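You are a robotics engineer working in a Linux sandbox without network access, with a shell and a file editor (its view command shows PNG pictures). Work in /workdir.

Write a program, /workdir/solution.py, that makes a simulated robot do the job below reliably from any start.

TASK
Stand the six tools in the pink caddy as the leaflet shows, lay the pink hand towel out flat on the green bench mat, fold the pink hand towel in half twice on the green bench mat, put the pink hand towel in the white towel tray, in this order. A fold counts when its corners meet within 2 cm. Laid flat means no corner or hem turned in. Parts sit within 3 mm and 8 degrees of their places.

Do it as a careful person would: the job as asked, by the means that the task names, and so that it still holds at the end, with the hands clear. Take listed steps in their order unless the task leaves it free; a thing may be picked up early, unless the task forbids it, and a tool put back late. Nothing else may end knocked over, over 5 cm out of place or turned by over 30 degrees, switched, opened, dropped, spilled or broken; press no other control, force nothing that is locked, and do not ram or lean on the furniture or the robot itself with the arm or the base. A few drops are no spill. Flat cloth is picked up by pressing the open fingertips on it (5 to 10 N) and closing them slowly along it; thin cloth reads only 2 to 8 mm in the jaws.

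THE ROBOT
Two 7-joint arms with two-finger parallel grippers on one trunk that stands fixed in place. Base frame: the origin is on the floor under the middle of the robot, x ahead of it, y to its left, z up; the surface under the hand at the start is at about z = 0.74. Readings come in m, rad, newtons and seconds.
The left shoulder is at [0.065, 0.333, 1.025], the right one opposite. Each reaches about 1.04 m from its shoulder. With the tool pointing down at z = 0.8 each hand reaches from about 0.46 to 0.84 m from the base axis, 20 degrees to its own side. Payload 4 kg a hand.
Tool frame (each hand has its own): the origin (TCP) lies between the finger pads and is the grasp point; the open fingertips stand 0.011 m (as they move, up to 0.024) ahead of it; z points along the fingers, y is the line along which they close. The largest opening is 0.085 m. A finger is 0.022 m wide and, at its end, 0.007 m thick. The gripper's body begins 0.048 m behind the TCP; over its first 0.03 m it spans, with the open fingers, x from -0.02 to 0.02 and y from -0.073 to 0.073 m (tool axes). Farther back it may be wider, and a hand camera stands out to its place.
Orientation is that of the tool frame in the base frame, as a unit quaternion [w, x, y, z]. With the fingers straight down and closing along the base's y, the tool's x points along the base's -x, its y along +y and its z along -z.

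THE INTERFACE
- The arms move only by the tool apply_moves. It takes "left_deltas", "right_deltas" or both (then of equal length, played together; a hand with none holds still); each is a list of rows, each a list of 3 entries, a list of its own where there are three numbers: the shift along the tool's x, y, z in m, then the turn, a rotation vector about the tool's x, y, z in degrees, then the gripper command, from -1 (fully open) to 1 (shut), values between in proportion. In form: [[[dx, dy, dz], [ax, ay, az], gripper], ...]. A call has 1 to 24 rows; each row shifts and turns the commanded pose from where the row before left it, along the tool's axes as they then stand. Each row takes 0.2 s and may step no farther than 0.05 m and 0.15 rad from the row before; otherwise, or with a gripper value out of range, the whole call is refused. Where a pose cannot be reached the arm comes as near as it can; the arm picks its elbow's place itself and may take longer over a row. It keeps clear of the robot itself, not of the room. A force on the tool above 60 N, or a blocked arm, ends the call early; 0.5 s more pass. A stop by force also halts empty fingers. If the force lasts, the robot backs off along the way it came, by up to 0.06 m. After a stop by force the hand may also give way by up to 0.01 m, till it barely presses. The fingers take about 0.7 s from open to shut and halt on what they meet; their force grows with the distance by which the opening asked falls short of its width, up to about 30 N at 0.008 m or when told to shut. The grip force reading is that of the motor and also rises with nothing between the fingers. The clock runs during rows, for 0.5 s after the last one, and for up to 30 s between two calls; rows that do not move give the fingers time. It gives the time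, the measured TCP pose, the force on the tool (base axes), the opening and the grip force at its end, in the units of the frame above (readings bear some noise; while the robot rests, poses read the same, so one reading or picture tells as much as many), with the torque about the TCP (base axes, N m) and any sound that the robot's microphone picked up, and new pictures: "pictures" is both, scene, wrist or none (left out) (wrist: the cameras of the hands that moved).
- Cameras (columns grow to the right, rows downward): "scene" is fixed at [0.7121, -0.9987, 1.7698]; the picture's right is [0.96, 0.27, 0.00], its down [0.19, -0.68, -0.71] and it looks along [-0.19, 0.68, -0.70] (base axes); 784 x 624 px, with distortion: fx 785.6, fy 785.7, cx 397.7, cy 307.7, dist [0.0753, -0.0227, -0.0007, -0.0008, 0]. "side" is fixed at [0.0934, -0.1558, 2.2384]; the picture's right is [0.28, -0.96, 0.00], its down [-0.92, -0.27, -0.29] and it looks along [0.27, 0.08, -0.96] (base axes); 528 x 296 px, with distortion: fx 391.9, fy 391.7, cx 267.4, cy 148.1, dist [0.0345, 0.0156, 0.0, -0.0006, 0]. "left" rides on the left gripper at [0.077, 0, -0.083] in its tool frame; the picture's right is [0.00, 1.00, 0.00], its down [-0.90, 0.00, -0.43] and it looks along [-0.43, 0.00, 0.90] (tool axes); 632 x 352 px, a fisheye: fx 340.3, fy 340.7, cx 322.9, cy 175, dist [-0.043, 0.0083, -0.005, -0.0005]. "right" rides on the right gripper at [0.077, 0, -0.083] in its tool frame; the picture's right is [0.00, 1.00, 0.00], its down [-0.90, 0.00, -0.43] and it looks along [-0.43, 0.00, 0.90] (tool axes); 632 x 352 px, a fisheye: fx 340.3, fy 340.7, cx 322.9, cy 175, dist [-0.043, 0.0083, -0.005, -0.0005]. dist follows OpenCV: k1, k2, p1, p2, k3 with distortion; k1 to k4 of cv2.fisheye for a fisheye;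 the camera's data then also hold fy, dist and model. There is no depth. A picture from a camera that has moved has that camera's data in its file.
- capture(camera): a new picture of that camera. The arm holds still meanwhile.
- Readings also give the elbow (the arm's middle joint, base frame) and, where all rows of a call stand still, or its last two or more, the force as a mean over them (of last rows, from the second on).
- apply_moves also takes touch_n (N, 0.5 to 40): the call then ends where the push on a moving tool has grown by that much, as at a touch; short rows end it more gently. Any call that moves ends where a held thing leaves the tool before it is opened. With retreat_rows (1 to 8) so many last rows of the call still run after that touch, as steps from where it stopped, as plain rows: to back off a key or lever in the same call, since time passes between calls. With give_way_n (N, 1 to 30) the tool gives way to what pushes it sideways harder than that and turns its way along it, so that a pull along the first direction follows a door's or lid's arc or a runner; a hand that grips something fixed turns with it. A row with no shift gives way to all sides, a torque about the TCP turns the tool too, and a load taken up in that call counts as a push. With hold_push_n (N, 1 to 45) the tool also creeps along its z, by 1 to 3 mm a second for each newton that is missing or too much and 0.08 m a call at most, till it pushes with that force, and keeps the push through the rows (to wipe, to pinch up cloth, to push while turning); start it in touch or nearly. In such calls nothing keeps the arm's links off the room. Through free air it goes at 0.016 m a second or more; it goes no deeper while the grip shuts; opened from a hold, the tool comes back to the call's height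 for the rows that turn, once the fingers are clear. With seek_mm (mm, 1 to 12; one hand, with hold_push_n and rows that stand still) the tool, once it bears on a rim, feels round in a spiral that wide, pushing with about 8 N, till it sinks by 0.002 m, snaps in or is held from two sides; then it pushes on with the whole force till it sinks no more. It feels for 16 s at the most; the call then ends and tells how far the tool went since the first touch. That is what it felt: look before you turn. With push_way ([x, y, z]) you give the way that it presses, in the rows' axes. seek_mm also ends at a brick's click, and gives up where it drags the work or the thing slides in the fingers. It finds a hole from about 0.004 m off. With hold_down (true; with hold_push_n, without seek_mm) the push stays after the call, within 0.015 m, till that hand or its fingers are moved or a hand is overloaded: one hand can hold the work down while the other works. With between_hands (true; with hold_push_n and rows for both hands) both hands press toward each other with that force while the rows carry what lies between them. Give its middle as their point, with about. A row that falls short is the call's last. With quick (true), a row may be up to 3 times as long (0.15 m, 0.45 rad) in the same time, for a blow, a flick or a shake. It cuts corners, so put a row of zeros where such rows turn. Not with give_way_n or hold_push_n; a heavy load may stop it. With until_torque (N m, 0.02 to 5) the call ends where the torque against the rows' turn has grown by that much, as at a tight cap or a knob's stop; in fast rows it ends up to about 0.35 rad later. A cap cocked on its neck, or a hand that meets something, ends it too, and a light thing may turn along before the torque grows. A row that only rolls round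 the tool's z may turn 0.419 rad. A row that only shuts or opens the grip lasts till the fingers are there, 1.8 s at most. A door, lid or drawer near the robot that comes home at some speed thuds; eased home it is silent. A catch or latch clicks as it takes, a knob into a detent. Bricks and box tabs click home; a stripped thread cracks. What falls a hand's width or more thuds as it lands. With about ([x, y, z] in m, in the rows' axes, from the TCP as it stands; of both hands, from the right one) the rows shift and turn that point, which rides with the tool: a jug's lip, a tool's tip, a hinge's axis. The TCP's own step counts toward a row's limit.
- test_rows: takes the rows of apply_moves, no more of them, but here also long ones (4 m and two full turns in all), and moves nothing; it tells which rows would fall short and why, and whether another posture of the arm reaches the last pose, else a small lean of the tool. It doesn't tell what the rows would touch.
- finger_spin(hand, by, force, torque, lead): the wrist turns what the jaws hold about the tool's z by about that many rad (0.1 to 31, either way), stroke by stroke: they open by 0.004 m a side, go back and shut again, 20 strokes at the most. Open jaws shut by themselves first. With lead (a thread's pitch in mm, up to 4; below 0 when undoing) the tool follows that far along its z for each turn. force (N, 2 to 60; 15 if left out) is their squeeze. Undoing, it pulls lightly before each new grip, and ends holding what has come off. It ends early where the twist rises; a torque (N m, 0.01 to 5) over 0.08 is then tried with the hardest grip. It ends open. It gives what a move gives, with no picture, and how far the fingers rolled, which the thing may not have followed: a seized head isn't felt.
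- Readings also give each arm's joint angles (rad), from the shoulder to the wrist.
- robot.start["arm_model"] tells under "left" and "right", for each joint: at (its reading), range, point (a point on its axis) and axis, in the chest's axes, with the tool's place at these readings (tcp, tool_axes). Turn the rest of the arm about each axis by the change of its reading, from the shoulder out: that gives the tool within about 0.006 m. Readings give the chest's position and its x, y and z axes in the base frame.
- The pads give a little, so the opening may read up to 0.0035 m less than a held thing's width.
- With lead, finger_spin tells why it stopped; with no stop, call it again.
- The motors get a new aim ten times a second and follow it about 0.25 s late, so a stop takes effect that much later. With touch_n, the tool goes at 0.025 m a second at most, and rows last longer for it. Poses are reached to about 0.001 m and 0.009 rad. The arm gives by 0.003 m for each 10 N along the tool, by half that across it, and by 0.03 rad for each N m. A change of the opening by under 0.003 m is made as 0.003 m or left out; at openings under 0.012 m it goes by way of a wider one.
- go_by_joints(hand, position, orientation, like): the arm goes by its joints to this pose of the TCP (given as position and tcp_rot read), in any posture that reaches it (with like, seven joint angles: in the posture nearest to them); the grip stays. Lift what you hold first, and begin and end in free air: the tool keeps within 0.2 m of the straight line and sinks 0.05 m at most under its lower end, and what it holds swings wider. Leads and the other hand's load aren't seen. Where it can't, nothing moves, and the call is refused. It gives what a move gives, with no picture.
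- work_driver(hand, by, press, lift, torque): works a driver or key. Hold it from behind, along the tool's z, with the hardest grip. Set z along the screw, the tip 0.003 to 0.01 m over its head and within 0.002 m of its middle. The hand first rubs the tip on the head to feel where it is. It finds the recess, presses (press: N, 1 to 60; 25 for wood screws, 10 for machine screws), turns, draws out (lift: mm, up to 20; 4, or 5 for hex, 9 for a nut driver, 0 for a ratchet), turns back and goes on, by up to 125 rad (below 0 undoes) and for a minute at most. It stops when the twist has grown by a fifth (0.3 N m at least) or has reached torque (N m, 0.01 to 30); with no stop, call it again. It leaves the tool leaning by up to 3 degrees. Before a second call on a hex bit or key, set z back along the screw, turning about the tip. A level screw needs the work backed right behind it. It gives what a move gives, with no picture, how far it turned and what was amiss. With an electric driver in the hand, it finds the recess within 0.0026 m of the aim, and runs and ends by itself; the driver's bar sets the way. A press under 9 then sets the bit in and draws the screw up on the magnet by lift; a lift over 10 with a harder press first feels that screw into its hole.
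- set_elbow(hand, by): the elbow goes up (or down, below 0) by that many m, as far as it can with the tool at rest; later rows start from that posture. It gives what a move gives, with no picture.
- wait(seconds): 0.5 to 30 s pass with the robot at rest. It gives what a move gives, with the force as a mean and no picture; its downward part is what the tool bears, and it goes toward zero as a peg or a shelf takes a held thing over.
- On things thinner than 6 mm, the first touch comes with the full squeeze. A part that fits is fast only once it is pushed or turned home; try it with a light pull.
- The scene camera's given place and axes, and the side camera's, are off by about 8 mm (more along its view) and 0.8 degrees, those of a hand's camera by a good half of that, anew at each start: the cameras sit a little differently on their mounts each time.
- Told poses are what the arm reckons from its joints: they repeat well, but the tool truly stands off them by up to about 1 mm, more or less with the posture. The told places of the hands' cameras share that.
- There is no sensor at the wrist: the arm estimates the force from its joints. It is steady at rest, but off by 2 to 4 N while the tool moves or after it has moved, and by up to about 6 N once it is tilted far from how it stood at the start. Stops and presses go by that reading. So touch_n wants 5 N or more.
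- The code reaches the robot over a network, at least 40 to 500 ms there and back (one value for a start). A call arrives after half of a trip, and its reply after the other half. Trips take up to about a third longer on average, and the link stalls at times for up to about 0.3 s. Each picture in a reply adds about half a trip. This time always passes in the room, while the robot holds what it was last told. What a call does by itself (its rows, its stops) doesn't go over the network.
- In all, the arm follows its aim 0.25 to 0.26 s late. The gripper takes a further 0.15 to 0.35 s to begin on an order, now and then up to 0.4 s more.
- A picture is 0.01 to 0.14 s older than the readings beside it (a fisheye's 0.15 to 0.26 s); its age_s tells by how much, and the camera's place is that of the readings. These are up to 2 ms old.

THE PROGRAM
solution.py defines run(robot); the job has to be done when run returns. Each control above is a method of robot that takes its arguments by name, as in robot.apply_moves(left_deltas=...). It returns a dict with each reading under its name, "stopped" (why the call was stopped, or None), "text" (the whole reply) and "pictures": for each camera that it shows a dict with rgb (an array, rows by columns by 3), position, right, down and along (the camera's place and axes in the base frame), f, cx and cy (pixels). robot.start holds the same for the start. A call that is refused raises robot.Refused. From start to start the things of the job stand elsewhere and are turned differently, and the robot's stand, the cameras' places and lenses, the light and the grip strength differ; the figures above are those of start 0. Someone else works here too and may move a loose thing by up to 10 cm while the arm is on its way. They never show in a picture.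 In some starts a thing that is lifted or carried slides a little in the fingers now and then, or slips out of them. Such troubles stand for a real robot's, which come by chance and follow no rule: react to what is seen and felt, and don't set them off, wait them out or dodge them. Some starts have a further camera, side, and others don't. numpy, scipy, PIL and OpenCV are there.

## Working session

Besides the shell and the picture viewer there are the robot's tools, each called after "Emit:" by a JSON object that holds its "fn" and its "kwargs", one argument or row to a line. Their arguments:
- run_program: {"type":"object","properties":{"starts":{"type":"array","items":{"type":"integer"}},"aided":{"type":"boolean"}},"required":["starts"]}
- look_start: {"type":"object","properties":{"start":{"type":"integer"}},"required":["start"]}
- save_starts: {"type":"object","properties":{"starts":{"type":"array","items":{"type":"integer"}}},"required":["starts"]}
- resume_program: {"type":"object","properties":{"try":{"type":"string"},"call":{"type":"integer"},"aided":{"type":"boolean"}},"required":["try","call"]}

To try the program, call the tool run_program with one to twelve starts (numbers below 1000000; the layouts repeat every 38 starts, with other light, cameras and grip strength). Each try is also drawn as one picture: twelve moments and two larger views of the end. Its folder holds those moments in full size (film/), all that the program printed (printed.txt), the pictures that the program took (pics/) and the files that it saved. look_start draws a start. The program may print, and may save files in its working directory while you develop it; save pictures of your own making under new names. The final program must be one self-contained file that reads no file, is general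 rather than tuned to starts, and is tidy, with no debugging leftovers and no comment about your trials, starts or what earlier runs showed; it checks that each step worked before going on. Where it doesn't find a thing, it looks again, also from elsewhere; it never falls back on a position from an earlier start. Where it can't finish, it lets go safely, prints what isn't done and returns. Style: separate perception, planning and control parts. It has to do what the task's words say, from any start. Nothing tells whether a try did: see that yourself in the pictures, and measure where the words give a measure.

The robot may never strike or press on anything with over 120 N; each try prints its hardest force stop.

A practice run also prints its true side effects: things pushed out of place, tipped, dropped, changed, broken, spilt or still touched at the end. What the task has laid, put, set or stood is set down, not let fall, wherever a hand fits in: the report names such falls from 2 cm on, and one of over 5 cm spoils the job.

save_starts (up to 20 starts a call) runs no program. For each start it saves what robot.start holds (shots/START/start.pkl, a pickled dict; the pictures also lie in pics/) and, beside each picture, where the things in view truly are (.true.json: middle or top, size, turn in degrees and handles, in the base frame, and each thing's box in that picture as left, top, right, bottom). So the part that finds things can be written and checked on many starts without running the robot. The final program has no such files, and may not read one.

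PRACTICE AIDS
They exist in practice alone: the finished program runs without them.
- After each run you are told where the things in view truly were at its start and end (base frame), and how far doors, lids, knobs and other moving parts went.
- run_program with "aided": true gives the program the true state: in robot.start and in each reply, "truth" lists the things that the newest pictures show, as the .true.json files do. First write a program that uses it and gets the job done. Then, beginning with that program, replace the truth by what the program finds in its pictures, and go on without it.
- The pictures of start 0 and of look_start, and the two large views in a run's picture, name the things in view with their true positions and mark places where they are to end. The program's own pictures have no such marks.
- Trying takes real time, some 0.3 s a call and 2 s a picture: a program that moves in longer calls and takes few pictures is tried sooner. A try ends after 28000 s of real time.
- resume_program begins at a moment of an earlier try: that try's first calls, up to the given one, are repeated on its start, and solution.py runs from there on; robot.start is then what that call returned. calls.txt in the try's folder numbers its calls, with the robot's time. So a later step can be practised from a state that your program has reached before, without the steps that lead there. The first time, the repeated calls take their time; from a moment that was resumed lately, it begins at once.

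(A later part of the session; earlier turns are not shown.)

```bash
cd /workdir; ls; ls src dev; wc -l src/*.py; cat dev/build.sh
```

```text
__pycache__
dev
pics
runs
shots
solution.py
src
src_bak_014
src_bak_022
src_bak_043
src_bak_drape
src_bak_hang
start0
view
dev:
L.py
all.sh
build.sh
cal005.pkl
cheat.py
col.py
crop.py
ed.py
f1.py
fc.py
film.py
fitcad.py
hooks.py
hp.py
lg.sh
lib.py
mont.py
nofit.py
ovl.py
parts.txt
prof.py
res.py
sc.py
sh3.sh
show.py
skip.py
st.py
t1.py
t10.py
t11.py
t12.py
t13.py
t14.py
t15.py
t16.py
t17.py
t2.py
t3.py
t4.py
t5.py
t6.py
t7.py
t8.py
t9.py
t_kin.py
tab.py
tf.py
tl.sh
tw.py
var.py
x1.py
x2.py
x3.py
x4.py
x5.py
x6.py
x7.py
x8.py
x9.py
x_base.py
x_cam.py
x_ctl.py
x_kin.py

src:
a_core.py
b_model.py
b_model0.py
c_cam.py
c_find.py
c_fit.py
c_towel.py
d_cloth.py
d_kin.py
d_plan.py
e_rig.py
e_tools.py
e_towel.py
f_run.py
   111 src/a_core.py
   253 src/b_model.py
     1 src/b_model0.py
   103 src/c_cam.py
   173 src/c_find.py
   151 src/c_fit.py
   148 src/c_towel.py
   409 src/d_cloth.py
    99 src/d_kin.py
   268 src/d_plan.py
   182 src/e_rig.py
   233 src/e_tools.py
   204 src/e_towel.py
    10 src/f_run.py
  2345 total
#!/bin/bash
# build.sh [extra dev files...]
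cd /workdir; for f in $(cat dev/parts.txt); do cat src/$f.py; done > solution.py
for f in "$@"; do cat dev/$f.py >> solution.py; done
python3 -m py_compile solution.py && wc -l solution.py
```

```bash
cd /workdir; cat src/d_cloth.py
```

```text
# ---------------------------------------------------------------- pinching and laying cloth

PINCH_OPENING, PEEL_OPENING, HOVER, WIPE = 0.05, 0.03, 0.06, 0.025
HEM_INSET, SIDE_INSET = PINCH_OPENING / 2 + 0.01, 0.014
PITCHES = (0, 12, -12, 24, -24)
FARTHEST_HANG = 0.21


@dataclass
class Pinch:
    """Where on the towel a hand takes hold: for each turn off the best closing line, the place.

    The best closing line has the heading outward, toward the edge that will lead. With a lean
    the rear finger stands lower than the front one.
    """
    outward: float
    places: dict
    side: int = 0
    layers: int = 1
    opening: float = PINCH_OPENING
    lean: float = 0.0

    @property
    def point(self):
        return next(iter(self.places.values()))


@dataclass
class Lay:
    """How hanging cloth of some length is laid: the hands go the way and end about a point, at most span apart.

    They start so far back that the lower hem is dragged a little, which keeps it from turning under.
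    At the end the pinched pleat is wiped out, and the cloth so much farther ahead.
    """
    end: np.ndarray
    way: float
    length: float
    span: float
    drag: float
    wipe: float

    def curve(self, side, span):
        """The fingertips' way on one side (1 is left, going forward)."""
        share = np.linspace(1, 0, 8)
        back = np.r_[(self.length + self.drag) * share * (0.55 + 0.45 * share), 0.0]
        xy = self.end + side * span / 2 * direction(self.way + 90) - np.outer(back, direction(self.way))
        return np.c_[xy, BENCH_Z + np.r_[0.025 + self.length * share, 0.006 + CLOTH]]

    def lifting(self, pose, top):
        halfway = pose.toward(top, 0.5)
        return [pose.raised(0.05), halfway.raised(min(0.05, 0.5 * (top.p[2] - pose.p[2]))), top]

    def leaving(self, R, opening):
        """How a hand with these axes lets go: its two shifts, and the opening."""
        ahead = at_height(direction(self.way), 0.0)
        return opening / 2 * R[:, 1] * np.sign(R[:, 1] @ ahead), self.wipe * ahead, opening + 0.005


class Stowing(Lay):
    """How the folded towel is drawn into the tray, so low that the rim sweeps its trailing corners back."""

    def curve(self, side, span):
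        back = [0.17, 0.14, 0.11, 0.08, 0.058, 0.035, 0.015, 0.0, 0.0]
        height = np.array([0.09, 0.085, 0.08, 0.072, 0.056, 0.04, 0.034, 0.03, 0.026])
        return np.c_[self.end - np.outer(back, direction(self.way)), BENCH_Z + height]

    def lifting(self, pose, top):
        return [pose.raised(0.03), pose.toward(top, 0.5).raised(0.04 * np.linalg.norm(pose.turn_to(top))), top]


@dataclass
class Fold:
    """The measures of a fold.

    The layers are pinched at an inset from the side, by leaning hands. These come down to a height
    over the bench, short of the mirror image of their pinches by what the crease takes up.
    """
    layers: int
    opening: float
    hem: float
    inset: float
    lean: float
    height: float
    short: float
    release: float
    brush: tuple

    @property
    def slide(self):
        return self.opening / 2 - 0.004


FIRST_FOLD = Fold(1, 0.05, 0.017, 0.022, 4, 0.026, 0.016, 0.03, ((0.045, -0.005), (0.015, 0.015)))
SECOND_FOLD = Fold(2, 0.05, 0.017, 0.08, 8, 0.035, 0.016, 0.03, ((0.045, -0.005), (0.015, 0.015)))


@dataclass
class Turnover:
    """How an edge is laid on the opposite one: on each side the fingertips go in an arc from their start.

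    The goals are the corners that stay down, and the skew (degrees) turns the upper half against them.
    At the end the fingers open a little and brush the hem forward, so that it falls flat.
    """
    fold: Fold
    way: float
    length: float
    skew: float
    starts: dict
    goals: dict
    wipe = None

    @property
    def span(self):
        return np.linalg.norm(self.starts[max(self.starts)] - self.starts[min(self.starts)])

    def end(self, side):
        start, across = self.starts[side], direction(self.way + 90)
        reach = self.goals[side] - side * self.fold.inset * across - start
        end = start + 2 * reach - (self.length + self.fold.short) * unit(reach)
        middle = np.mean(list(self.goals.values()), axis=0) - self.length / 2 * direction(self.way)
        return middle + rot("z", self.skew)[:2, :2] @ (end - middle)

    def curve(self, side, span):
        angle, travel = np.radians(np.linspace(0, 180, 9)), self.end(side) - self.starts[side]
        height = np.linspace(0.012, self.fold.height, 9) + 0.36 * (self.length - 2 * (self.fold.hem + self.fold.slide) - 0.01) * np.sin(angle)
        return np.c_[self.starts[side] + np.outer((1 - np.cos(angle)) / 2, travel), BENCH_Z + height]

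    def lifting(self, pose, top):
        return [top]

    def leaving(self, R, opening):
        ahead = at_height(direction(self.way), 0.0)
        return *(along * ahead + up * UP for along, up in self.fold.brush), self.fold.release


def by_fingertips(point, R, opening=0.0):
    """The hand's pose with the middle of its fingertips at the point."""
    return Pose(point - R[:, 2] * fingertip_reach(opening), R)


@dataclass
class Hold:
    """One hand's part in a carry: its pinch and pose there, its side, and its axes at the top and end of the lay."""
    pinch: Pinch
    pose: Pose
    top: np.ndarray
    end: np.ndarray
    cost: float

    def lifting(self, lay, span):
        return lay.lifting(self.pose, self.laying(lay, span)[0])

    def laying(self, lay, span):
        points = lay.curve(self.pinch.side, span)
        shares = np.clip(np.linspace(0, 1.2, len(points)), 0, 1)
        return [by_fingertips(point, Pose(point, self.top).toward(Pose(point, self.end), share).R)
                for point, share in zip(points, shares)]


def above(arm, pose):
    """The pose raised over all things."""
    return arm.within_reach(pose.raised(CEILING + 0.03 - pose.p[2]))


def aside(arm, pose):
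    """The pose raised over all things, and toward the arm's own side."""
    return arm.within_reach(above(arm, pose).shifted([0, 0.08 * np.sign(arm.shoulder[1]), 0]))


def at_ease(arm, pose):
    q = arm.posture(pose)
    return q is not None and arm.joint_margin(q) > 0.1 and q[3] > 0.25


def ways_to_hold(around, pinch, lay, span):
    """The holds that one hand can take at a pinch and keep through the lay, with their postures; the best first."""
    arm, curve = around.arm, lay.curve(pinch.side, lay.span)
    choices = itertools.product(pinch.places, (90, -90), PITCHES)
    for turn, flip, pitch in sorted(choices, key=lambda choice: 1.5 * abs(choice[0]) + abs(choice[2])):
        R = rot(at_height(direction(pinch.outward - 90), 0.0), pinch.lean) @ hand_axes(pinch.outward + turn + flip, pitch)
        height = BENCH_Z + pinch.layers * CLOTH * (0.5 if pinch.lean else 1.0) + 0.011 * abs(R[2, 0])
        pose = by_fingertips(at_height(pinch.places[turn], height), R, pinch.opening)
        if not (at_ease(arm, pose) and at_ease(arm, pose.raised(HOVER))):
            continue
        yaw = lay.way + turn + flip
        last = curve[-1] + sum(lay.leaving(hand_axes(yaw), pinch.opening)[:2])
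        tops = (rot("y", -tilt) @ hand_axes(yaw, pitch) for tilt in (0, 15, 30, 45, -15))
        top = next((R for R in tops if at_ease(arm, by_fingertips(curve[0], R))), None)
        ends = (hand_axes(yaw, end_pitch) for end_pitch in (pitch,) + PITCHES)
        end = next((R for R in ends if all(at_ease(arm, by_fingertips(p, R)) for p in (curve[-2], last))), None)
        if top is not None and end is not None:
            hold = Hold(pinch, pose, top, end, (1.5 * abs(turn) + abs(pitch)) / 20)
            postures = postures_along(around, hold, lay, span)
            if postures is not None:
                yield hold, postures


def postures_along(around, hold, lay, span):
    """The arm's postures at the poses of a carry, where it can follow them and keeps clear; else None."""
    arm, opening, laying = around.arm, hold.pinch.opening, hold.laying(lay, lay.span)
    *shifts, last_opening = lay.leaving(hold.end, opening)
    stages = [(pose, opening) for pose in (above(arm, hold.pose), hold.pose.raised(HOVER), hold.pose)]
    stages += [(pose, 0.01) for pose in hold.lifting(lay, span) + laying[::2]]
    stages += [(laying[-1].shifted(sum(shifts) - 0.006 * UP), last_opening)]
    q, postures = arm.posture(stages[0][0]), []
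    for pose, _ in stages:
        steps = None if q is None else arm.follow(q, [pose])
        if steps is None or arm.joint_margin(steps[-1]) < 0.08 or steps[-1][3] < 0.2:
            return None
        q = steps[-1]
        postures.append((pose, q))
    for (pose, q), (_, width) in zip(postures, stages):
        hand = {gripper(width): ORIGIN}
        if min(around.gap(pose, hand, q), around.leaflet_gap(pose, hand) + 0.03) < 0.002:
            return None
    for (start, _), (goal, width) in zip(stages, stages[1:]):
        shares = np.linspace(0, 1, steps_between(start, goal, 0.02, 0.2) + 1)[1:-1]
        if any(around.gap(start.toward(goal, share), {gripper(width): ORIGIN}) < 0.002 for share in shares):
            return None
    return postures


def hands_apart(arms, first, second):
    hand = gripper(PINCH_OPENING)
    return all(gap_of_balls(arms[0].balls(qa), arms[1].balls(qb)) > 0.01 and gap_between(hand, a, hand, b) > 0.012
               for (a, qa), (b, qb) in zip(first, second))


def plan_carry(arounds, pinches, lay):
    """How the hands take hold at one or two pinches, so that they can lift the towel and lay it; or None."""
    if not all(pinch.places for pinch in pinches):
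        return None
    span = np.linalg.norm(pinches[0].point - pinches[-1].point)
    leftward = math.cos(math.radians(lay.way)) * (pinches[0].side - pinches[-1].side) / 2
    orders = [HANDS, HANDS[::-1]][::1 if leftward > 0 else -1][:1 if abs(leftward) > 0.7 else 2]
    for hands in orders:
        options = [list(itertools.islice(ways_to_hold(arounds[hand], pinch, lay, span), 8 if span else 1))
                   for hand, pinch in zip(hands, pinches)]
        for choice in sorted(itertools.product(*options), key=lambda choice: sum(hold.cost for hold, _ in choice)):
            if not span or hands_apart([arounds[hand].arm for hand in hands], choice[0][1], choice[1][1]):
                return {hand: hold for hand, (hold, _) in zip(hands, choice)}, lay
    return None


def first_carry(arounds, wishes):
    """The plan for the first of these pinches and lays that the arms can do, or None."""
    return next(filter(None, (plan_carry(arounds, pinches, lay) for pinches, lay in wishes)), None)


# ---------------------------------------------------------------- spreading, folding and stowing


def plan_peeling(arounds, sheet, hem_way, place):
    """The carry that takes only the upper layer of the folded towel, by its hem, and lays the towel out; or None."""
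    k = sheet.toward(hem_way)
    along, outward = unit(sheet.edges[k]), heading(sheet.edges[k]) - 90
    pinches = [Pinch(outward, {0: sheet.corners[(k + (side > 0)) % 4] - side * 0.03 * along - 0.04 * direction(outward)},
                     side, 2, PEEL_OPENING) for side in (-1, 1)]
    lays = lays_of_spreading(arounds["left"].mat, place, abs(wrap(outward)) < 120)
    return first_carry(arounds, ((pinches, lay) for lay in lays))


def plan_spread_place(things):
    """Where the open towel is clear of all things and lies best on the mat: its middle and its turn."""
    rim = at_height(box(TOWEL_LENGTH, TOWEL_WIDTH), 0.0)
    rim = np.r_[rim, points_along(rim, np.roll(rim, -1, axis=0), 0.01)[0]]
    shifts = Chart((-0.035, -0.08), (-0.01, 0.1), 0.005).xy.reshape(-1, 2)
    best, most = None, -np.inf
    for turn in range(-30, 31, 3):
        points = things[MAT].p[:2] + shifts[:, None] + (rim @ rot("z", turn).T)[:, :2]
        room = np.min([off_footprint(*thing, points).min(axis=1) for thing in without(things).items()], axis=0)
        overhang = off_footprint(MAT, things[MAT], points).max(axis=1)
        merit = (2 * np.minimum(room, 0.012) + 0.5 * np.minimum(room, 0.035) - np.maximum(overhang, -0.01)
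                 - 0.1 * np.linalg.norm(shifts - [-0.02, 0], axis=1) - 1e-4 * abs(turn))
        if merit.max() > most:
            best, most = (things[MAT].p[:2] + shifts[merit.argmax()], turn), merit.max()
    return best


def place_for_fingers(outline, tip, outward):
    """The place nearest to the tip at which both open fingertips stand on the cloth, or None."""
    chart = Chart(tip.point - 0.11, tip.point + 0.11, 0.001)
    mask = cv2.fillPoly(np.zeros(chart.xy.shape[:2], np.float32), [np.round(chart.index(outline)).astype(np.int32)], 1)
    places = chart.xy[40:-40, 40:-40].reshape(-1, 2)
    soles = [along * direction(outward) + across * direction(outward + 90)
             for along in (-HEM_INSET, 0, HEM_INSET) for across in (-SIDE_INSET, SIDE_INSET)]
    places = places[np.all([sample(mask, chart.index(places + sole)) > 0.5 for sole in soles], axis=0)]
    return places[np.linalg.norm(places - tip.point, axis=1).argmin()] if len(places) else None


def pinch_at_tip(outline, tip, outward, side=0):
    places = {turn: place_for_fingers(outline, tip, outward + turn) for turn in (0, 20, -20, 40, -40, 65, -65)}
    return Pinch(outward, {turn: place for turn, place in places.items() if place is not None}, side)


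def edges_to_take(outline, tips):
    """Pairs of tips that may be the ends of a short edge, each with a merit and the edge's outward heading."""
    found = []
    for first, second in itertools.permutations(tips, 2):
        edge = second.point - first.point
        length, outward = np.linalg.norm(edge), heading(edge) - 90
        beyond = ((outline - first.point) @ direction(outward)).max()
        if 0.11 < length < TOWEL_WIDTH + 0.015 and beyond < 0.06:
            unlike = sum(abs(tip.angle - 90) for tip in (first, second))
            found.append((0.5 * length - 0.001 * unlike - 1.5 * beyond, first, second, wrap(outward)))
    return found


def lays_of_spreading(mat, place, away):
    """Ways to lay the hanging towel at the place, going away from the robot or toward it; the best first."""
    middle, turn = place
    way, length = turn + (0 if away else 180), TOWEL_LENGTH - HEM_INSET - PINCH_OPENING / 2
    end = middle + (length - TOWEL_LENGTH / 2 - WIPE) * direction(way)
    if away:
        options = [(end - short * direction(way), drag) for short in (0, 0.015, 0.03) for drag in (0.08, 0.05)]
    else:
        end = end + (end[0] + length - mat.p[0] - FARTHEST_HANG) * direction(way)
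        options = [(end + drag * direction(way), drag) for drag in DRAGS]
    return [Lay(end, way, length, TOWEL_WIDTH - 2 * SIDE_INSET, drag, WIPE) for end, drag in options]


DRAGS = (0.03, 0.015, 0.0)


def plan_spreading(arounds, outline, place, away):
    """A carry that takes the towel by the ends of a short edge and lays it out at the place.

    Away tells whether its far edge is to be preferred, or its near one. Where no edge can be had,
    one hand draws out a tip.
    """
    mat, tips = arounds["left"].mat, tips_of(outline)
    edges = edges_to_take(outline, tips)
    edges.sort(key=lambda edge: -edge[0] - 0.06 * math.cos(math.radians(edge[3])) * (1 if away else -1))

    def wishes():
        for _, first, second, outward in edges[:4]:
            pinches = [pinch_at_tip(outline, tip, outward + np.clip(wrap(along - 90 - outward), -40, 40), side)
                       for tip, along, side in ((first, first.going, -1), (second, second.coming, 1))]
            for lay in lays_of_spreading(mat, place, abs(outward) < 120):
                yield pinches, lay
        for tip in sorted(tips, key=lambda tip: abs(tip.angle - 90)):
            lay = Lay(place[0] + 0.11 * direction(place[1]), place[1], 0.3, 0.0, 0.03, WIPE)
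            yield [pinch_at_tip(outline, tip, tip.outward)], lay

    return first_carry(arounds, wishes())


def plan_turnover(arounds, sheet, fold, way, sides, draw, skew=0.0):
    """The carry that draws the towel back and turns its rear edge over on the one that faces the way; or None.

    The edge is taken at its left (side 1), its right (-1) or both. The rear fingers stand just off the hem,
    so that it rides up between the jaws, while the front ones slide the towel back.
    """
    right_front, left_front, left_back, right_back = np.roll(sheet.corners, -sheet.toward(way), axis=0)
    ahead, left = unit(right_front + left_front - left_back - right_back), unit(left_back - right_back)
    corners = {1: (left_back, left_front), -1: (right_back, right_front)}
    points = {side: corners[side][0] - side * fold.inset * left + fold.hem * ahead for side in sides}
    length = TOWEL_LENGTH if fold.layers == 1 else np.linalg.norm(np.subtract(*corners[sides[0]]))
    lay = Turnover(fold, heading(ahead), length, skew, {side: points[side] - draw * ahead for side in sides},
                   {side: corners[side][1] - (fold.slide + draw) * ahead for side in sides})
    pinches = [Pinch(lay.way, {0: points[side]}, side, fold.layers, fold.opening, fold.lean) for side in sides]
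    return plan_carry(arounds, pinches, lay)


def plan_second_fold(arounds, sheet, first_way, way):
    """One hand takes both layers, on the side of the hems."""
    side = int(np.sign(wrap(first_way - way)))
    plans = (plan_turnover(arounds, sheet, SECOND_FOLD, way, [side], draw) for draw in (0.0, 0.04))
    return next(filter(None, plans), None)


def sheet_at(middle, turn, length, width):
    corners = at_height(box(length, width), 0.0) @ rot("z", turn).T
    return Sheet(middle + points_along(corners, np.roll(corners, -1, axis=0), OUTLINE_STEP)[0][:, :2])


def plan_folding(arounds, sheet):
    """The carry of the first fold and the way of the second, such that the arms can do both; or None.

    The second fold pushes the inner layers out, so the first lays its half a little toward the second's way.
    """
    k = int((sheet.sides[:2] + sheet.sides[2:]).argmax())
    away = wrap(heading(sheet.edges[k] - sheet.edges[k + 2]), 180)
    options = [(way, draw, sheet.middle + (TOWEL_LENGTH / 4 - FIRST_FOLD.slide - draw) * direction(way))
               for way in (away, away + 180) for draw in np.arange(0, 0.13, 0.03)]
    options.sort(key=lambda option: abs(option[2][0] - HANDY_REACH) + 1.2 * option[1])
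    for second, (way, draw, place) in itertools.product((away + 90, away - 90), options):
        plan = plan_turnover(arounds, sheet, FIRST_FOLD, way, [1, -1], draw, SKEW * np.sign(wrap(second - way)))
        if plan and plan_second_fold(arounds, sheet_at(place, away, TOWEL_LENGTH / 2, TOWEL_WIDTH), way, second):
            return plan, second
    return None


HANDY_REACH, SKEW = 0.5, 2.5
STOW = dict(opening=0.07, inset=0.045, wipe=0.0, drag=0.05, aside=0.0)


def plan_stowing(arounds, sheet, crease_heading, tray):
    """Taken near its last crease, the folded towel is drawn into the middle of the tray."""
    k = sheet.toward(crease_heading)
    outward, depth = heading(sheet.edges[k]) - 90, sheet.sides[[k - 1, (k + 1) % 4]].mean()
    point = sheet.corners[k] + sheet.edges[k] / 2 - STOW["inset"] * direction(outward)
    pinch, length = Pinch(outward, {0: point}, 0, 4, STOW["opening"]), depth - STOW["inset"] - STOW["opening"] / 2
    nearest = outward + wrap(tray.yaw - outward, 180)
    ways = sorted((nearest, nearest + 180), key=lambda way: direction(way) @ (point - tray.p[:2]))
    return first_carry(arounds, (([pinch], Stowing(tray.p[:2] + (length - depth / 2) * direction(way), way, length, 0.0, 0.0, 0.0))
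                                 for way in ways))
```

```bash
cd /workdir; cat src/e_towel.py src/f_run.py
```

```text
# ---------------------------------------------------------------- the towel


class TowelJob:
    """Spreads the towel, folds it twice and puts it in the tray."""

    eye = "left"

    def __init__(self, bench):
        self.bench, self.rig, self.things = bench, bench.rig, bench.things
        self.place, self.away = None, True

    def arounds(self, *ignored):
        things = {shape: pose for shape, pose in self.things.items() if shape not in ignored}
        return {hand: Surroundings(self.rig.arms[hand], things) for hand in HANDS}

    def look(self, target=None, z=BENCH_Z + CLOTH):
        """The towel's outline."""
        if target is None:
            target = self.things[MAT].p[:2] if self.place is None else self.place[0]
        self.bench.park(other(self.eye))
        views = []
        for yaw, height in ((180, 0.5), (180, 0.55), (90, 0.5), (270, 0.5)):
            view = self.bench.look_at(self.eye, target, yaw, height, 8)
            if view is None:
                continue
            views.append(view)
            outline = towel_outline([view], self.things[MAT], z)
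            if outline is not None:
                if seen_whole(outline, view):
                    self.view = view
                    return outline
                target = (outline.min(axis=0) + outline.max(axis=0)) / 2
        outline = towel_outline(views, self.things[MAT], z) if views else None
        if outline is None:
            raise Setback("the towel was not found")
        self.view = views[-1]
        return outline

    def find_tray(self):
        self.things[MAT] = find_mat([self.view]) or self.things[MAT]
        mat = self.things[MAT].p
        self.things[TRAY] = find_tray(self.view, self.things[MAT]) or self.bench.search(
            self.eye, lambda view: find_tray(view, self.things[MAT]), [(mat + [0, -0.2, 0], 180), (mat + [0, -0.2, 0], 90)], "tray")
        self.place = plan_spread_place(self.things)

    def holding(self, hands):
        return [hand for hand in hands if self.rig.width(hand) > 0.0015]

    def pinch(self, poses, push):
        """Presses the open fingertips on the cloth and closes them along it."""
        rig = self.rig
        rig.glide({hand: [pose.raised(0.014)] for hand, pose in poses.items()}, step=0.02)
        rig.glide({hand: [pose.raised(-0.002)] for hand, pose in poses.items()}, step=0.004, touch_n=10)
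        rig.set_fingers(poses, None, rows=5, rest=0, hold_push_n=push)
        rig.set_fingers(poses, 0.0, rows=5, rest=0, hold_push_n=push)
        for _ in range(2):
            if self.shift(dict.fromkeys(poses, 0.008 * UP), step=0.004, rest=2):
                break

    def approach(self, holds, height=HOVER):
        """Brings the open hands over their pinches; two of them come the last part together, each from its side."""
        bench, arms = self.bench, self.rig.arms
        self.rig.set_fingers(holds, max(hold.pinch.opening for hold in holds.values()), rest=0)
        if self.eye not in holds:
            bench.park(self.eye)
        for hand in sorted(holds, key=lambda hand: hand != self.eye):
            bench.travel(hand, (aside if len(holds) == 2 else above)(arms[hand], holds[hand].pose))
        self.rig.glide({hand: [above(arms[hand], hold.pose), hold.pose.raised(height)] for hand, hold in holds.items()})

    push = 8

    def take_hold(self, holds):
        """Pinches the towel with each of the hands; one that gets nothing tries again. True if all hold it."""
        rig = self.rig
        opening = max(hold.pinch.opening for hold in holds.values())
        empty = list(holds)
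        for attempt in range(2):
            if attempt:
                rig.set_fingers(empty, opening)
            self.pinch({hand: holds[hand].pose for hand in empty}, self.push)
            empty = [hand for hand in holds if hand not in self.holding(holds)]
            if not empty:
                return True
        rig.glide({hand: [hold.pose.raised(0.008)] for hand, hold in holds.items()}, step=0.01)
        rig.set_fingers(holds, opening, rows=3)
        self.lift_off(holds)
        return False

    def shift(self, shifts, opening=None, **manner):
        return self.rig.glide({hand: [self.rig.aims[hand].shifted(by)] for hand, by in shifts.items()}, opening, **manner)

    def lift_off(self, hands):
        """Takes the hands up from the cloth; two of them then part."""
        rig = self.rig
        rig.glide({hand: [rig.arms[hand].within_reach(rig.aims[hand].raised(HOVER))] for hand in hands}, step=0.02)
        if len(hands) == 2:
            rig.glide({hand: [place(rig.arms[hand], rig.aims[hand]) for place in (above, aside)] for hand in hands})

    def let_go(self, holds, lay):
        """Wipes the pinched pleat out as the fingers open, or else tips it forward."""
        moves = {hand: lay.leaving(hold.end, hold.pinch.opening) for hand, hold in holds.items()}
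        first, second, openings = ({hand: move[k] for hand, move in moves.items()} for k in range(3))
        if isinstance(lay, Turnover):
            self.rig.set_fingers(holds, max(openings.values()), rows=2, rest=2)
            self.shift(first, step=0.008)
            self.shift(second, step=0.008)
        else:
            self.shift(dict.fromkeys(holds, -0.012 * UP), step=0.004, touch_n=7)
            self.shift(first, max(openings.values()), rows=8, rest=1, hold_push_n=6)
            if lay.wipe:
                self.shift(second, step=0.006, hold_push_n=6)
        self.lift_off(holds)

    def carry(self, holds, lay):
        """Pinches the towel, lifts it till it hangs free, draws it taut and lays it. True if it stayed in hand."""
        rig = self.rig
        self.approach(holds)
        if not self.take_hold(holds):
            return False
        points = [hold.pose.to_world(UP * fingertip_reach(0.0)) for hold in holds.values()]
        span = min(np.linalg.norm(points[0] - points[-1]), lay.span)
        rig.glide({hand: hold.lifting(lay, span) for hand, hold in holds.items()}, step=0.025, rest=1)
        if lay.span > span + 0.002 and len(self.holding(holds)) == 2:
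            if rig.glide({hand: hold.laying(lay, lay.span)[:1] for hand, hold in holds.items()}, step=0.004, touch_n=5):
                span = lay.span
            else:
                tips = [rig.pose(hand).to_world(UP * fingertip_reach(0.0)) for hand in HANDS]
                span = np.linalg.norm(tips[0] - tips[1]) - 0.006
        rig.glide({hand: hold.laying(lay, span) for hand, hold in holds.items()}, step=0.025)
        kept = len(self.holding(holds)) == len(holds)
        self.let_go(holds, lay)
        return kept

    def corner_offset(self, hand, corner, way, lay, side):
        """How far from its expected place the hand's camera shows a corner at the end that faces the way."""
        return corner_offset(self.rig.look(hand), corner, direction(way), side * direction(lay.way + 90),
                             lay.fold.inset, BENCH_Z + lay.fold.layers * CLOTH)

    def turn_over(self, holds, lay):
        """Pinches an edge, carries it over and brushes its hem open. Each hand aims by its own camera."""
        rig = self.rig
        self.approach(holds, 0.105)
        for hand, hold in holds.items():
            side = hold.pinch.side
            corner = hold.pinch.point - lay.fold.hem * direction(lay.way) + side * lay.fold.inset * direction(lay.way + 90)
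            offset = self.corner_offset(hand, corner, lay.way + 180, lay, side)
            if offset is None:
                self.lift_off(holds)
                return False
            hold.pose, lay.starts[side] = hold.pose.shifted(at_height(offset, 0.0)), lay.starts[side] + offset
        if not self.take_hold(holds):
            return False
        rig.glide({hand: hold.laying(lay, lay.span)[:5] for hand, hold in holds.items()}, step=0.018, rest=1)
        for hand, hold in holds.items():
            side = hold.pinch.side
            offset = self.corner_offset(hand, lay.goals[side], lay.way, lay, side)
            if offset is not None:
                lay.goals[side] = lay.goals[side] + offset
        rig.glide({hand: hold.laying(lay, lay.span)[5:] for hand, hold in holds.items()}, step=0.018)
        self.let_go(holds, lay)
        return True

    def calibrate(self):
        """Finds how the hands' cameras sit, from views of the mat from three sides."""
        for hand in HANDS[::-1]:
            self.bench.park(other(hand))
            side = 1 if hand == "left" else -1
            views = self.bench.look_round(hand, self.things[MAT].p + [-0.07, 0.05 * side, 0], (0, 90 * side, 180), 0.3)
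            error, poses, fit = calibrate(views, self.things, [MAT])
            self.views = views
            if hand == "right" and len(views) > 1:
                self.rig.mount_errors[hand] = error

    def spread(self):
        for _ in range(6):
            outline = self.look()
            if self.place is None:
                self.find_tray()
            sheet = Sheet(outline)
            if sheet.is_flat() and off_footprint(MAT, self.things[MAT], outline).max() < 0.012:
                return sheet
            plan = plan_spreading(self.arounds(), outline, self.place, self.away)
            if plan is None:
                raise Setback("the towel cannot be gripped where it lies")
            self.away = abs(wrap(plan[1].way)) > 90
            self.carry(*plan)
        raise Setback("the towel does not lie flat")

    def run(self):
        for shape in [shape for shape in self.things if shape.name == "towel"]:
            del self.things[shape]
        self.calibrate()
        sheet = self.spread()
        (holds, first), second = plan_folding(self.arounds(), sheet)
        self.turn_over(holds, first)
        sheet = Sheet(self.look(z=BENCH_Z + 2 * CLOTH))
        self.turn_over(*plan_second_fold(self.arounds(), sheet, first.way, second))
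        sheet = Sheet(self.look(z=BENCH_Z + 3 * CLOTH))
        tray = self.things[TRAY]
        self.carry(*plan_stowing(self.arounds(TRAY), sheet, second + 180, tray))
        sheet = Sheet(self.look(tray.p[:2] + [0, 0.08], z=BENCH_Z + 4 * CLOTH))


def run(robot):
    bench = Bench(Rig(robot))
    try:
        bench.find_mat()
        CaddyJob(bench).run()
        TowelJob(bench).run()
    except Setback as setback:
        print(f"Not done: {setback}.")
```

```bash
cd /workdir; cat src/e_rig.py src/c_towel.py
```

```text
# ======================================================================================
# Control
# ======================================================================================


class Rig:
    """The robot's readings, moves and cameras."""

    def __init__(self, robot):
        self.robot, self.readings = robot, robot.start
        self.arms = {hand: ArmModel(robot.start, hand) for hand in HANDS}
        self.opening = {hand: self.width(hand) if self.width(hand) > 0.03 else 0.0 for hand in HANDS}
        self.aims = {hand: self.pose(hand) for hand in HANDS}
        self.mount_errors, self.greys = {}, {}

    def pose(self, hand):
        w, x, y, z = self.readings[f"{hand}_tcp_rot"]
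        return Pose(self.readings[f"{hand}_position"], Rotation.from_quat([x, y, z, w]).as_matrix())

    def joints(self, hand):
        return np.array(self.readings[f"{hand}_joint angles"])

    def width(self, hand):
        return self.readings[f"{hand}_gripper_width"]

    def force(self, hand):
        return np.array(self.readings[f"{hand}_contact_force"])

    def view(self, camera, picture):
        view = View(picture, self.mount_errors.get(camera), self.greys.get(camera))
        self.greys.setdefault(camera, view.grey)
        if camera in HANDS:
            fingers = gripper(self.width(camera)).solids[:6]
            view.blank_out(fingers, self.pose(camera), 3 if camera in self.mount_errors else 16)
        return view

    def look(self, camera):
        return self.view(camera, self.robot.capture(camera=camera)["pictures"][camera])

    def call(self, control, **arguments):
        """Runs one of the robot's controls. True if it ran to its end."""
        try:
            self.readings = getattr(self.robot, control)(**arguments)
        except self.robot.Refused as refusal:
            raise Setback(f"a move was refused: {refusal}")
        for hand, aim in self.aims.items():
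            now = self.pose(hand)
            if self.readings["stopped"] or np.linalg.norm(aim.p - now.p) + 0.1 * np.linalg.norm(aim.turn_to(now)) > 0.004:
                self.aims[hand] = now
        return not self.readings["stopped"]

    def glide(self, paths, opening=None, step=0.035, rows=1, rest=0, **guards):
        """Moves the hands straight from pose to pose, the fingers going evenly to the opening.

        Each stretch takes at least so many rows; rest rows follow. True if nothing stopped it.
        """
        trail = {hand: [self.aims[hand]] for hand in paths}
        for goals in zip(*paths.values()):
            starts = [trail[hand][-1] for hand in paths]
            count = max([rows] + [steps_between(a, b, step, 0.14) for a, b in zip(starts, goals)])
            for hand, a, b in zip(paths, starts, goals):
                trail[hand] += [a.toward(b, (k + 1) / count) for k in range(count)]
        widths = {}
        for hand, poses in trail.items():
            last = self.opening[hand] if opening is None else opening
            widths[hand] = np.r_[np.linspace(self.opening[hand], last, len(poses)), [last] * rest]
            poses += poses[-1:] * rest
        return all(self.play({hand: (trail[hand][k:k + 25], widths[hand][k + 1:k + 25]) for hand in paths}, **guards)
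                   for k in range(0, len(poses) - 1, 24))

    def play(self, moves, **guards):
        """One call of apply_moves: for each hand its poses, and the openings from the second pose on."""
        rows = {}
        for hand, (poses, widths) in moves.items():
            grips = np.clip(1 - 2 * widths / FULL_OPENING, -1, 1).tolist()
            rows[f"{hand}_deltas"] = [[a.to_local(b.p).tolist(), np.degrees(a.turn_to(b)).tolist(), grip]
                                      for a, b, grip in zip(poses, poses[1:], grips)]
            self.aims[hand], self.opening[hand] = poses[-1], widths[-1]
        return self.call("apply_moves", **rows, **guards)

    def set_fingers(self, hands, opening, rows=1, rest=1, **guards):
        return self.glide({hand: [self.aims[hand]] for hand in hands}, opening, rows=rows, rest=rest, **guards)

    def swing(self, hand, pose, posture):
        x, y, z, w = Rotation.from_matrix(pose.R).as_quat().tolist()
        self.aims[hand] = pose
        return self.call("go_by_joints", hand=hand, position=pose.p.tolist(), orientation=[w, x, y, z],
                         like=posture.tolist())


def other(hand):
    return HANDS[1 - HANDS.index(hand)]


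class Bench:
    """What is known of the things on the bench, and moves that keep clear of them."""

    def __init__(self, rig):
        self.rig, self.things, self.held = rig, {}, {hand: {} for hand in HANDS}

    def around(self, hand, *ignored):
        things = {shape: pose for shape, pose in self.things.items() if shape not in ignored}
        return Surroundings(self.rig.arms[hand], things, self.rig.arms[other(hand)], self.rig.joints(other(hand)))

    def load(self, hand):
        return {gripper(max(self.rig.opening[hand], self.rig.width(hand))): ORIGIN, **self.held[hand]}

    def travel(self, hand, goal):
        """Takes the hand to a pose by way of the free air above the things."""
        rig = self.rig
        routes = plan_journey(self.around(hand), rig.pose(hand), rig.joints(hand), goal, self.load(hand))
        if routes is None:
            raise NoWay(f"the {hand} hand has no clear way")
        for route in routes:
            if route.straight:
                arrived = rig.glide({hand: route.up + [route.over] + route.down})
            else:
                arrived = ((not route.up or rig.glide({hand: route.up})) and rig.swing(hand, route.over, route.posture)
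                           and (not route.down or rig.glide({hand: route.down})))
            if not arrived:
                break
        if np.linalg.norm(rig.pose(hand).p - goal.p) > 0.01:
            raise Setback(f"the {hand} hand was stopped on its way")

    def rise(self, hand):
        way = self.around(hand).ascent(self.rig.pose(hand), self.load(hand))
        if way:
            self.rig.glide({hand: way})

    def look_at(self, hand, target, yaw, height, pitch=0.0):
        """A view of the target, or None where the hand cannot get to such a place."""
        pose = plan_look(self.around(hand), target, yaw, height, pitch)
        if pose is None:
            return None
        if not self.held[hand] and self.rig.opening[hand] < FULL_OPENING:
            self.rise(hand)
            self.rig.set_fingers([hand], FULL_OPENING, rest=0)
        try:
            self.travel(hand, pose)
        except NoWay:
            return None
        return self.rig.look(hand)

    def look_round(self, hand, target, yaws, height):
        views = [self.look_at(hand, target, yaw, height) for yaw in yaws]
        return [view for view in views if view is not None]

    def park(self, hand):
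        """Takes the hand up and to its own side."""
        side = 1 if hand == "left" else -1
        for x, y in itertools.product((-0.08, 0.0, 0.08), (0.33, 0.25)):
            pose = Pose(self.things[MAT].p + [x, side * y, 0.3], hand_axes(180, 10))
            pose = self.rig.arms[hand].within_reach(pose)
            if self.rig.arms[hand].posture(pose) is not None:
                return self.travel(hand, pose)

    def search(self, hand, finder, targets, what):
        """Looks from one place after another till the finder finds its thing in the view."""
        for target, yaw in targets:
            view = self.look_at(hand, target, yaw, 0.42, 12)
            found = None if view is None else finder(view)
            if found is not None:
                return found
        raise Setback(f"the {what} was not found")

    def find_mat(self):
        """Finds the mat, which also places the furniture, and the towel that lies on it."""
        rig = self.rig
        views = [rig.view(camera, picture) for camera, picture in rig.robot.start["pictures"].items()]
        mat = find_mat(views)
        for hand in HANDS if mat is None else ():
            rig.glide({hand: [rig.pose(hand).raised(0.06) @ Pose(np.zeros(3), rot("y", 15))]})
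            views += [rig.look(hand), rig.look("scene")]
            mat = find_mat(views)
        if mat is None:
            raise Setback("the mat was not found")
        self.things[MAT] = mat
        outline = towel_outline(views, mat, BENCH_Z + 0.015)
        if outline is not None:
            self.things.update([heap_of(outline)])


# ---------------------------------------------------------------- the towel's outline

OUTLINE_STEP = 0.002
TOWEL_COLOURS = ("towel", "washed-out towel")


def towel_outline(views, mat, z=BENCH_Z + CLOTH):
    """The outline of the towel from above, counterclockwise in even steps, or None."""
    chart = bench_chart(mat, 0.001)
    mask = cv2.GaussianBlur(chart.shows(views, TOWEL_COLOURS, z), (0, 0), 1.0) > 0.5
    contours, _ = cv2.findContours(mask.astype(np.uint8), cv2.RETR_EXTERNAL, cv2.CHAIN_APPROX_NONE)
    if not contours:
        return None
    outline = ndimage.gaussian_filter1d(chart.place(max(contours, key=cv2.contourArea)[:, 0]), 1.5, axis=0, mode="wrap")
    if abs(area_of(outline)) < 0.004:
        return None
    outline = np.r_[outline, outline[:1]][::int(np.sign(area_of(outline)))]
    along = np.r_[0, np.cumsum(np.linalg.norm(np.diff(outline, axis=0), axis=1))]
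    steps = np.arange(0, along[-1], OUTLINE_STEP)
    return np.stack([np.interp(steps, along, outline[:, k]) for k in range(2)], axis=1)


def edge_offset(view, points, outward, z):
    """How far outward of the points the towel ends, or None where the view does not show it."""
    steps = np.arange(-0.035, 0.035, 0.0005)
    lines = at_height(points[:, None] + steps[:, None] * outward, z)
    towel = np.max([view.shows(colour, lines) for colour in TOWEL_COLOURS], axis=0)
    inside, outside = (ndimage.uniform_filter1d(share, 8, axis=1) for share in (towel, view.covers(lines) - towel))
    clarity = inside[:, :-8] + outside[:, 8:]
    found = steps[4:-4][clarity.argmax(axis=1)][clarity.max(axis=1) > 1.6]
    return float(np.median(found)) if len(found) >= 4 else None


def corner_offset(view, corner, endward, sideward, inset, z):
    """How far a corner of the towel lies from where it is expected, or None.

    The end's edge is measured about the inset from the side, the side's edge near the corner.
    """
    spread = np.linspace(-1, 1, 17)[:, None]
    beyond = edge_offset(view, corner - (inset + 0.01 + 0.02 * spread) * sideward, endward, z)
    if beyond is None:
        return None
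    beside = edge_offset(view, corner + (beyond - 0.035 + 0.025 * spread) * endward, sideward, z)
    return None if beside is None else beyond * endward + beside * sideward


def cross(a, b):
    return a[..., 0] * b[..., 1] - a[..., 1] * b[..., 0]


def area_of(outline):
    return cross(outline, np.roll(outline, -1, axis=0)).sum() / 2


def seen_whole(outline, view):
    """Whether the view shows the bench all round the outline."""
    outward = unit(np.roll(outline, -3, axis=0) - np.roll(outline, 3, axis=0))[:, ::-1] * [1, -1]
    return (view.covers(at_height(outline + 0.005 * outward, BENCH_Z)) < 0.5).sum() < 3


def heap_of(outline):
    """The crumpled towel as a thing to keep clear of: its shape and pose."""
    middle = outline.mean(axis=0)
    hull = cv2.convexHull((outline - middle).astype(np.float32))
    section = cv2.approxPolyDP(hull, 0.005, True)[:, 0].astype(float)
    return Shape("towel", [Solid("towel", section, 0, 0.05)]), upright(middle, BENCH_Z, 0)


@dataclass(eq=False)
class Tip:
    """A point of the outline that stands out, and the headings in which the outline comes and goes."""
    point: np.ndarray
    coming: float
    going: float

    @property
    def angle(self):
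        return 180 - wrap(self.going - self.coming)

    @property
    def outward(self):
        return self.coming + wrap(self.going - self.coming) / 2 - 90


def tips_of(outline):
    def ahead(steps):
        return np.roll(outline, -steps, axis=0)

    before, after = unit(outline - ahead(-10)), unit(ahead(10) - outline)
    turn = np.degrees(np.arctan2(cross(before, after), (before * after).sum(axis=1)))
    peaks = np.flatnonzero((turn >= ndimage.maximum_filter1d(turn, 21, mode="wrap")) & (turn > 30))
    return [Tip(outline[k], heading(ahead(-3)[k] - ahead(-16)[k]), heading(ahead(16)[k] - ahead(3)[k])) for k in peaks]


class Sheet:
    """The four-sided figure that fits an outline: its corners, counterclockwise, and how well it fits."""

    def __init__(self, outline):
        self.outline = outline
        corners = cv2.boxPoints(cv2.minAreaRect((outline * 1000).astype(np.float32))).astype(float) / 1000
        self.corners = corners[::int(np.sign(area_of(corners)))]
        for _ in range(3):
            depths = self.depths(outline)
            nearest = np.abs(depths).argmin(axis=1)
            lines = [self.side_line(k, outline[nearest == k]) for k in range(4)]
            self.corners = np.array([p + u * cross(q - p, v) / cross(u, v)
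                                     for (p, u), (q, v) in zip(lines[-1:] + lines, lines)])
        self.dent = np.abs(self.depths(outline).min(axis=1)).max()
        self.bluntness = np.linalg.norm(self.corners[:, None] - outline, axis=-1).min(axis=1)

    @property
    def edges(self):
        return np.roll(self.corners, -1, axis=0) - self.corners

    @property
    def sides(self):
        return np.linalg.norm(self.edges, axis=1)

    @property
    def middle(self):
        return self.corners.mean(axis=0)

    def depths(self, points):
        """How far inside each of the sides the points lie."""
        return cross(unit(self.edges), points[:, None] - self.corners)

    def side_line(self, k, points):
        """A point on the line that fits the points of a side, and its direction."""
        along = unit(self.edges[k])
        if len(points) < 15:
            return self.corners[k], along
        vx, vy, x, y = cv2.fitLine((points * 1000).astype(np.float32), cv2.DIST_HUBER, 1.0, 0.01, 0.01).ravel()
        fitted = np.array([vx, vy], float)
        return np.array([x, y], float) / 1000, fitted if abs(fitted @ along) > 0.9 else along

    def toward(self, bearing):
        """The number of the side that faces most nearly this way."""
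        return int(cross(direction(bearing), unit(self.edges)).argmax())

    def misfit(self, length, width):
        """How far the sides are, at most, from those of such a rectangle."""
        return min(np.abs(self.sides - np.tile(pair, 2)).max() for pair in ((length, width), (width, length)))

    def is_flat(self):
        return (self.misfit(TOWEL_LENGTH, TOWEL_WIDTH) < 0.01 and self.bluntness.max() < 0.008 and self.dent < 0.008
                and area_of(self.outline) > 0.97 * TOWEL_LENGTH * TOWEL_WIDTH)
```

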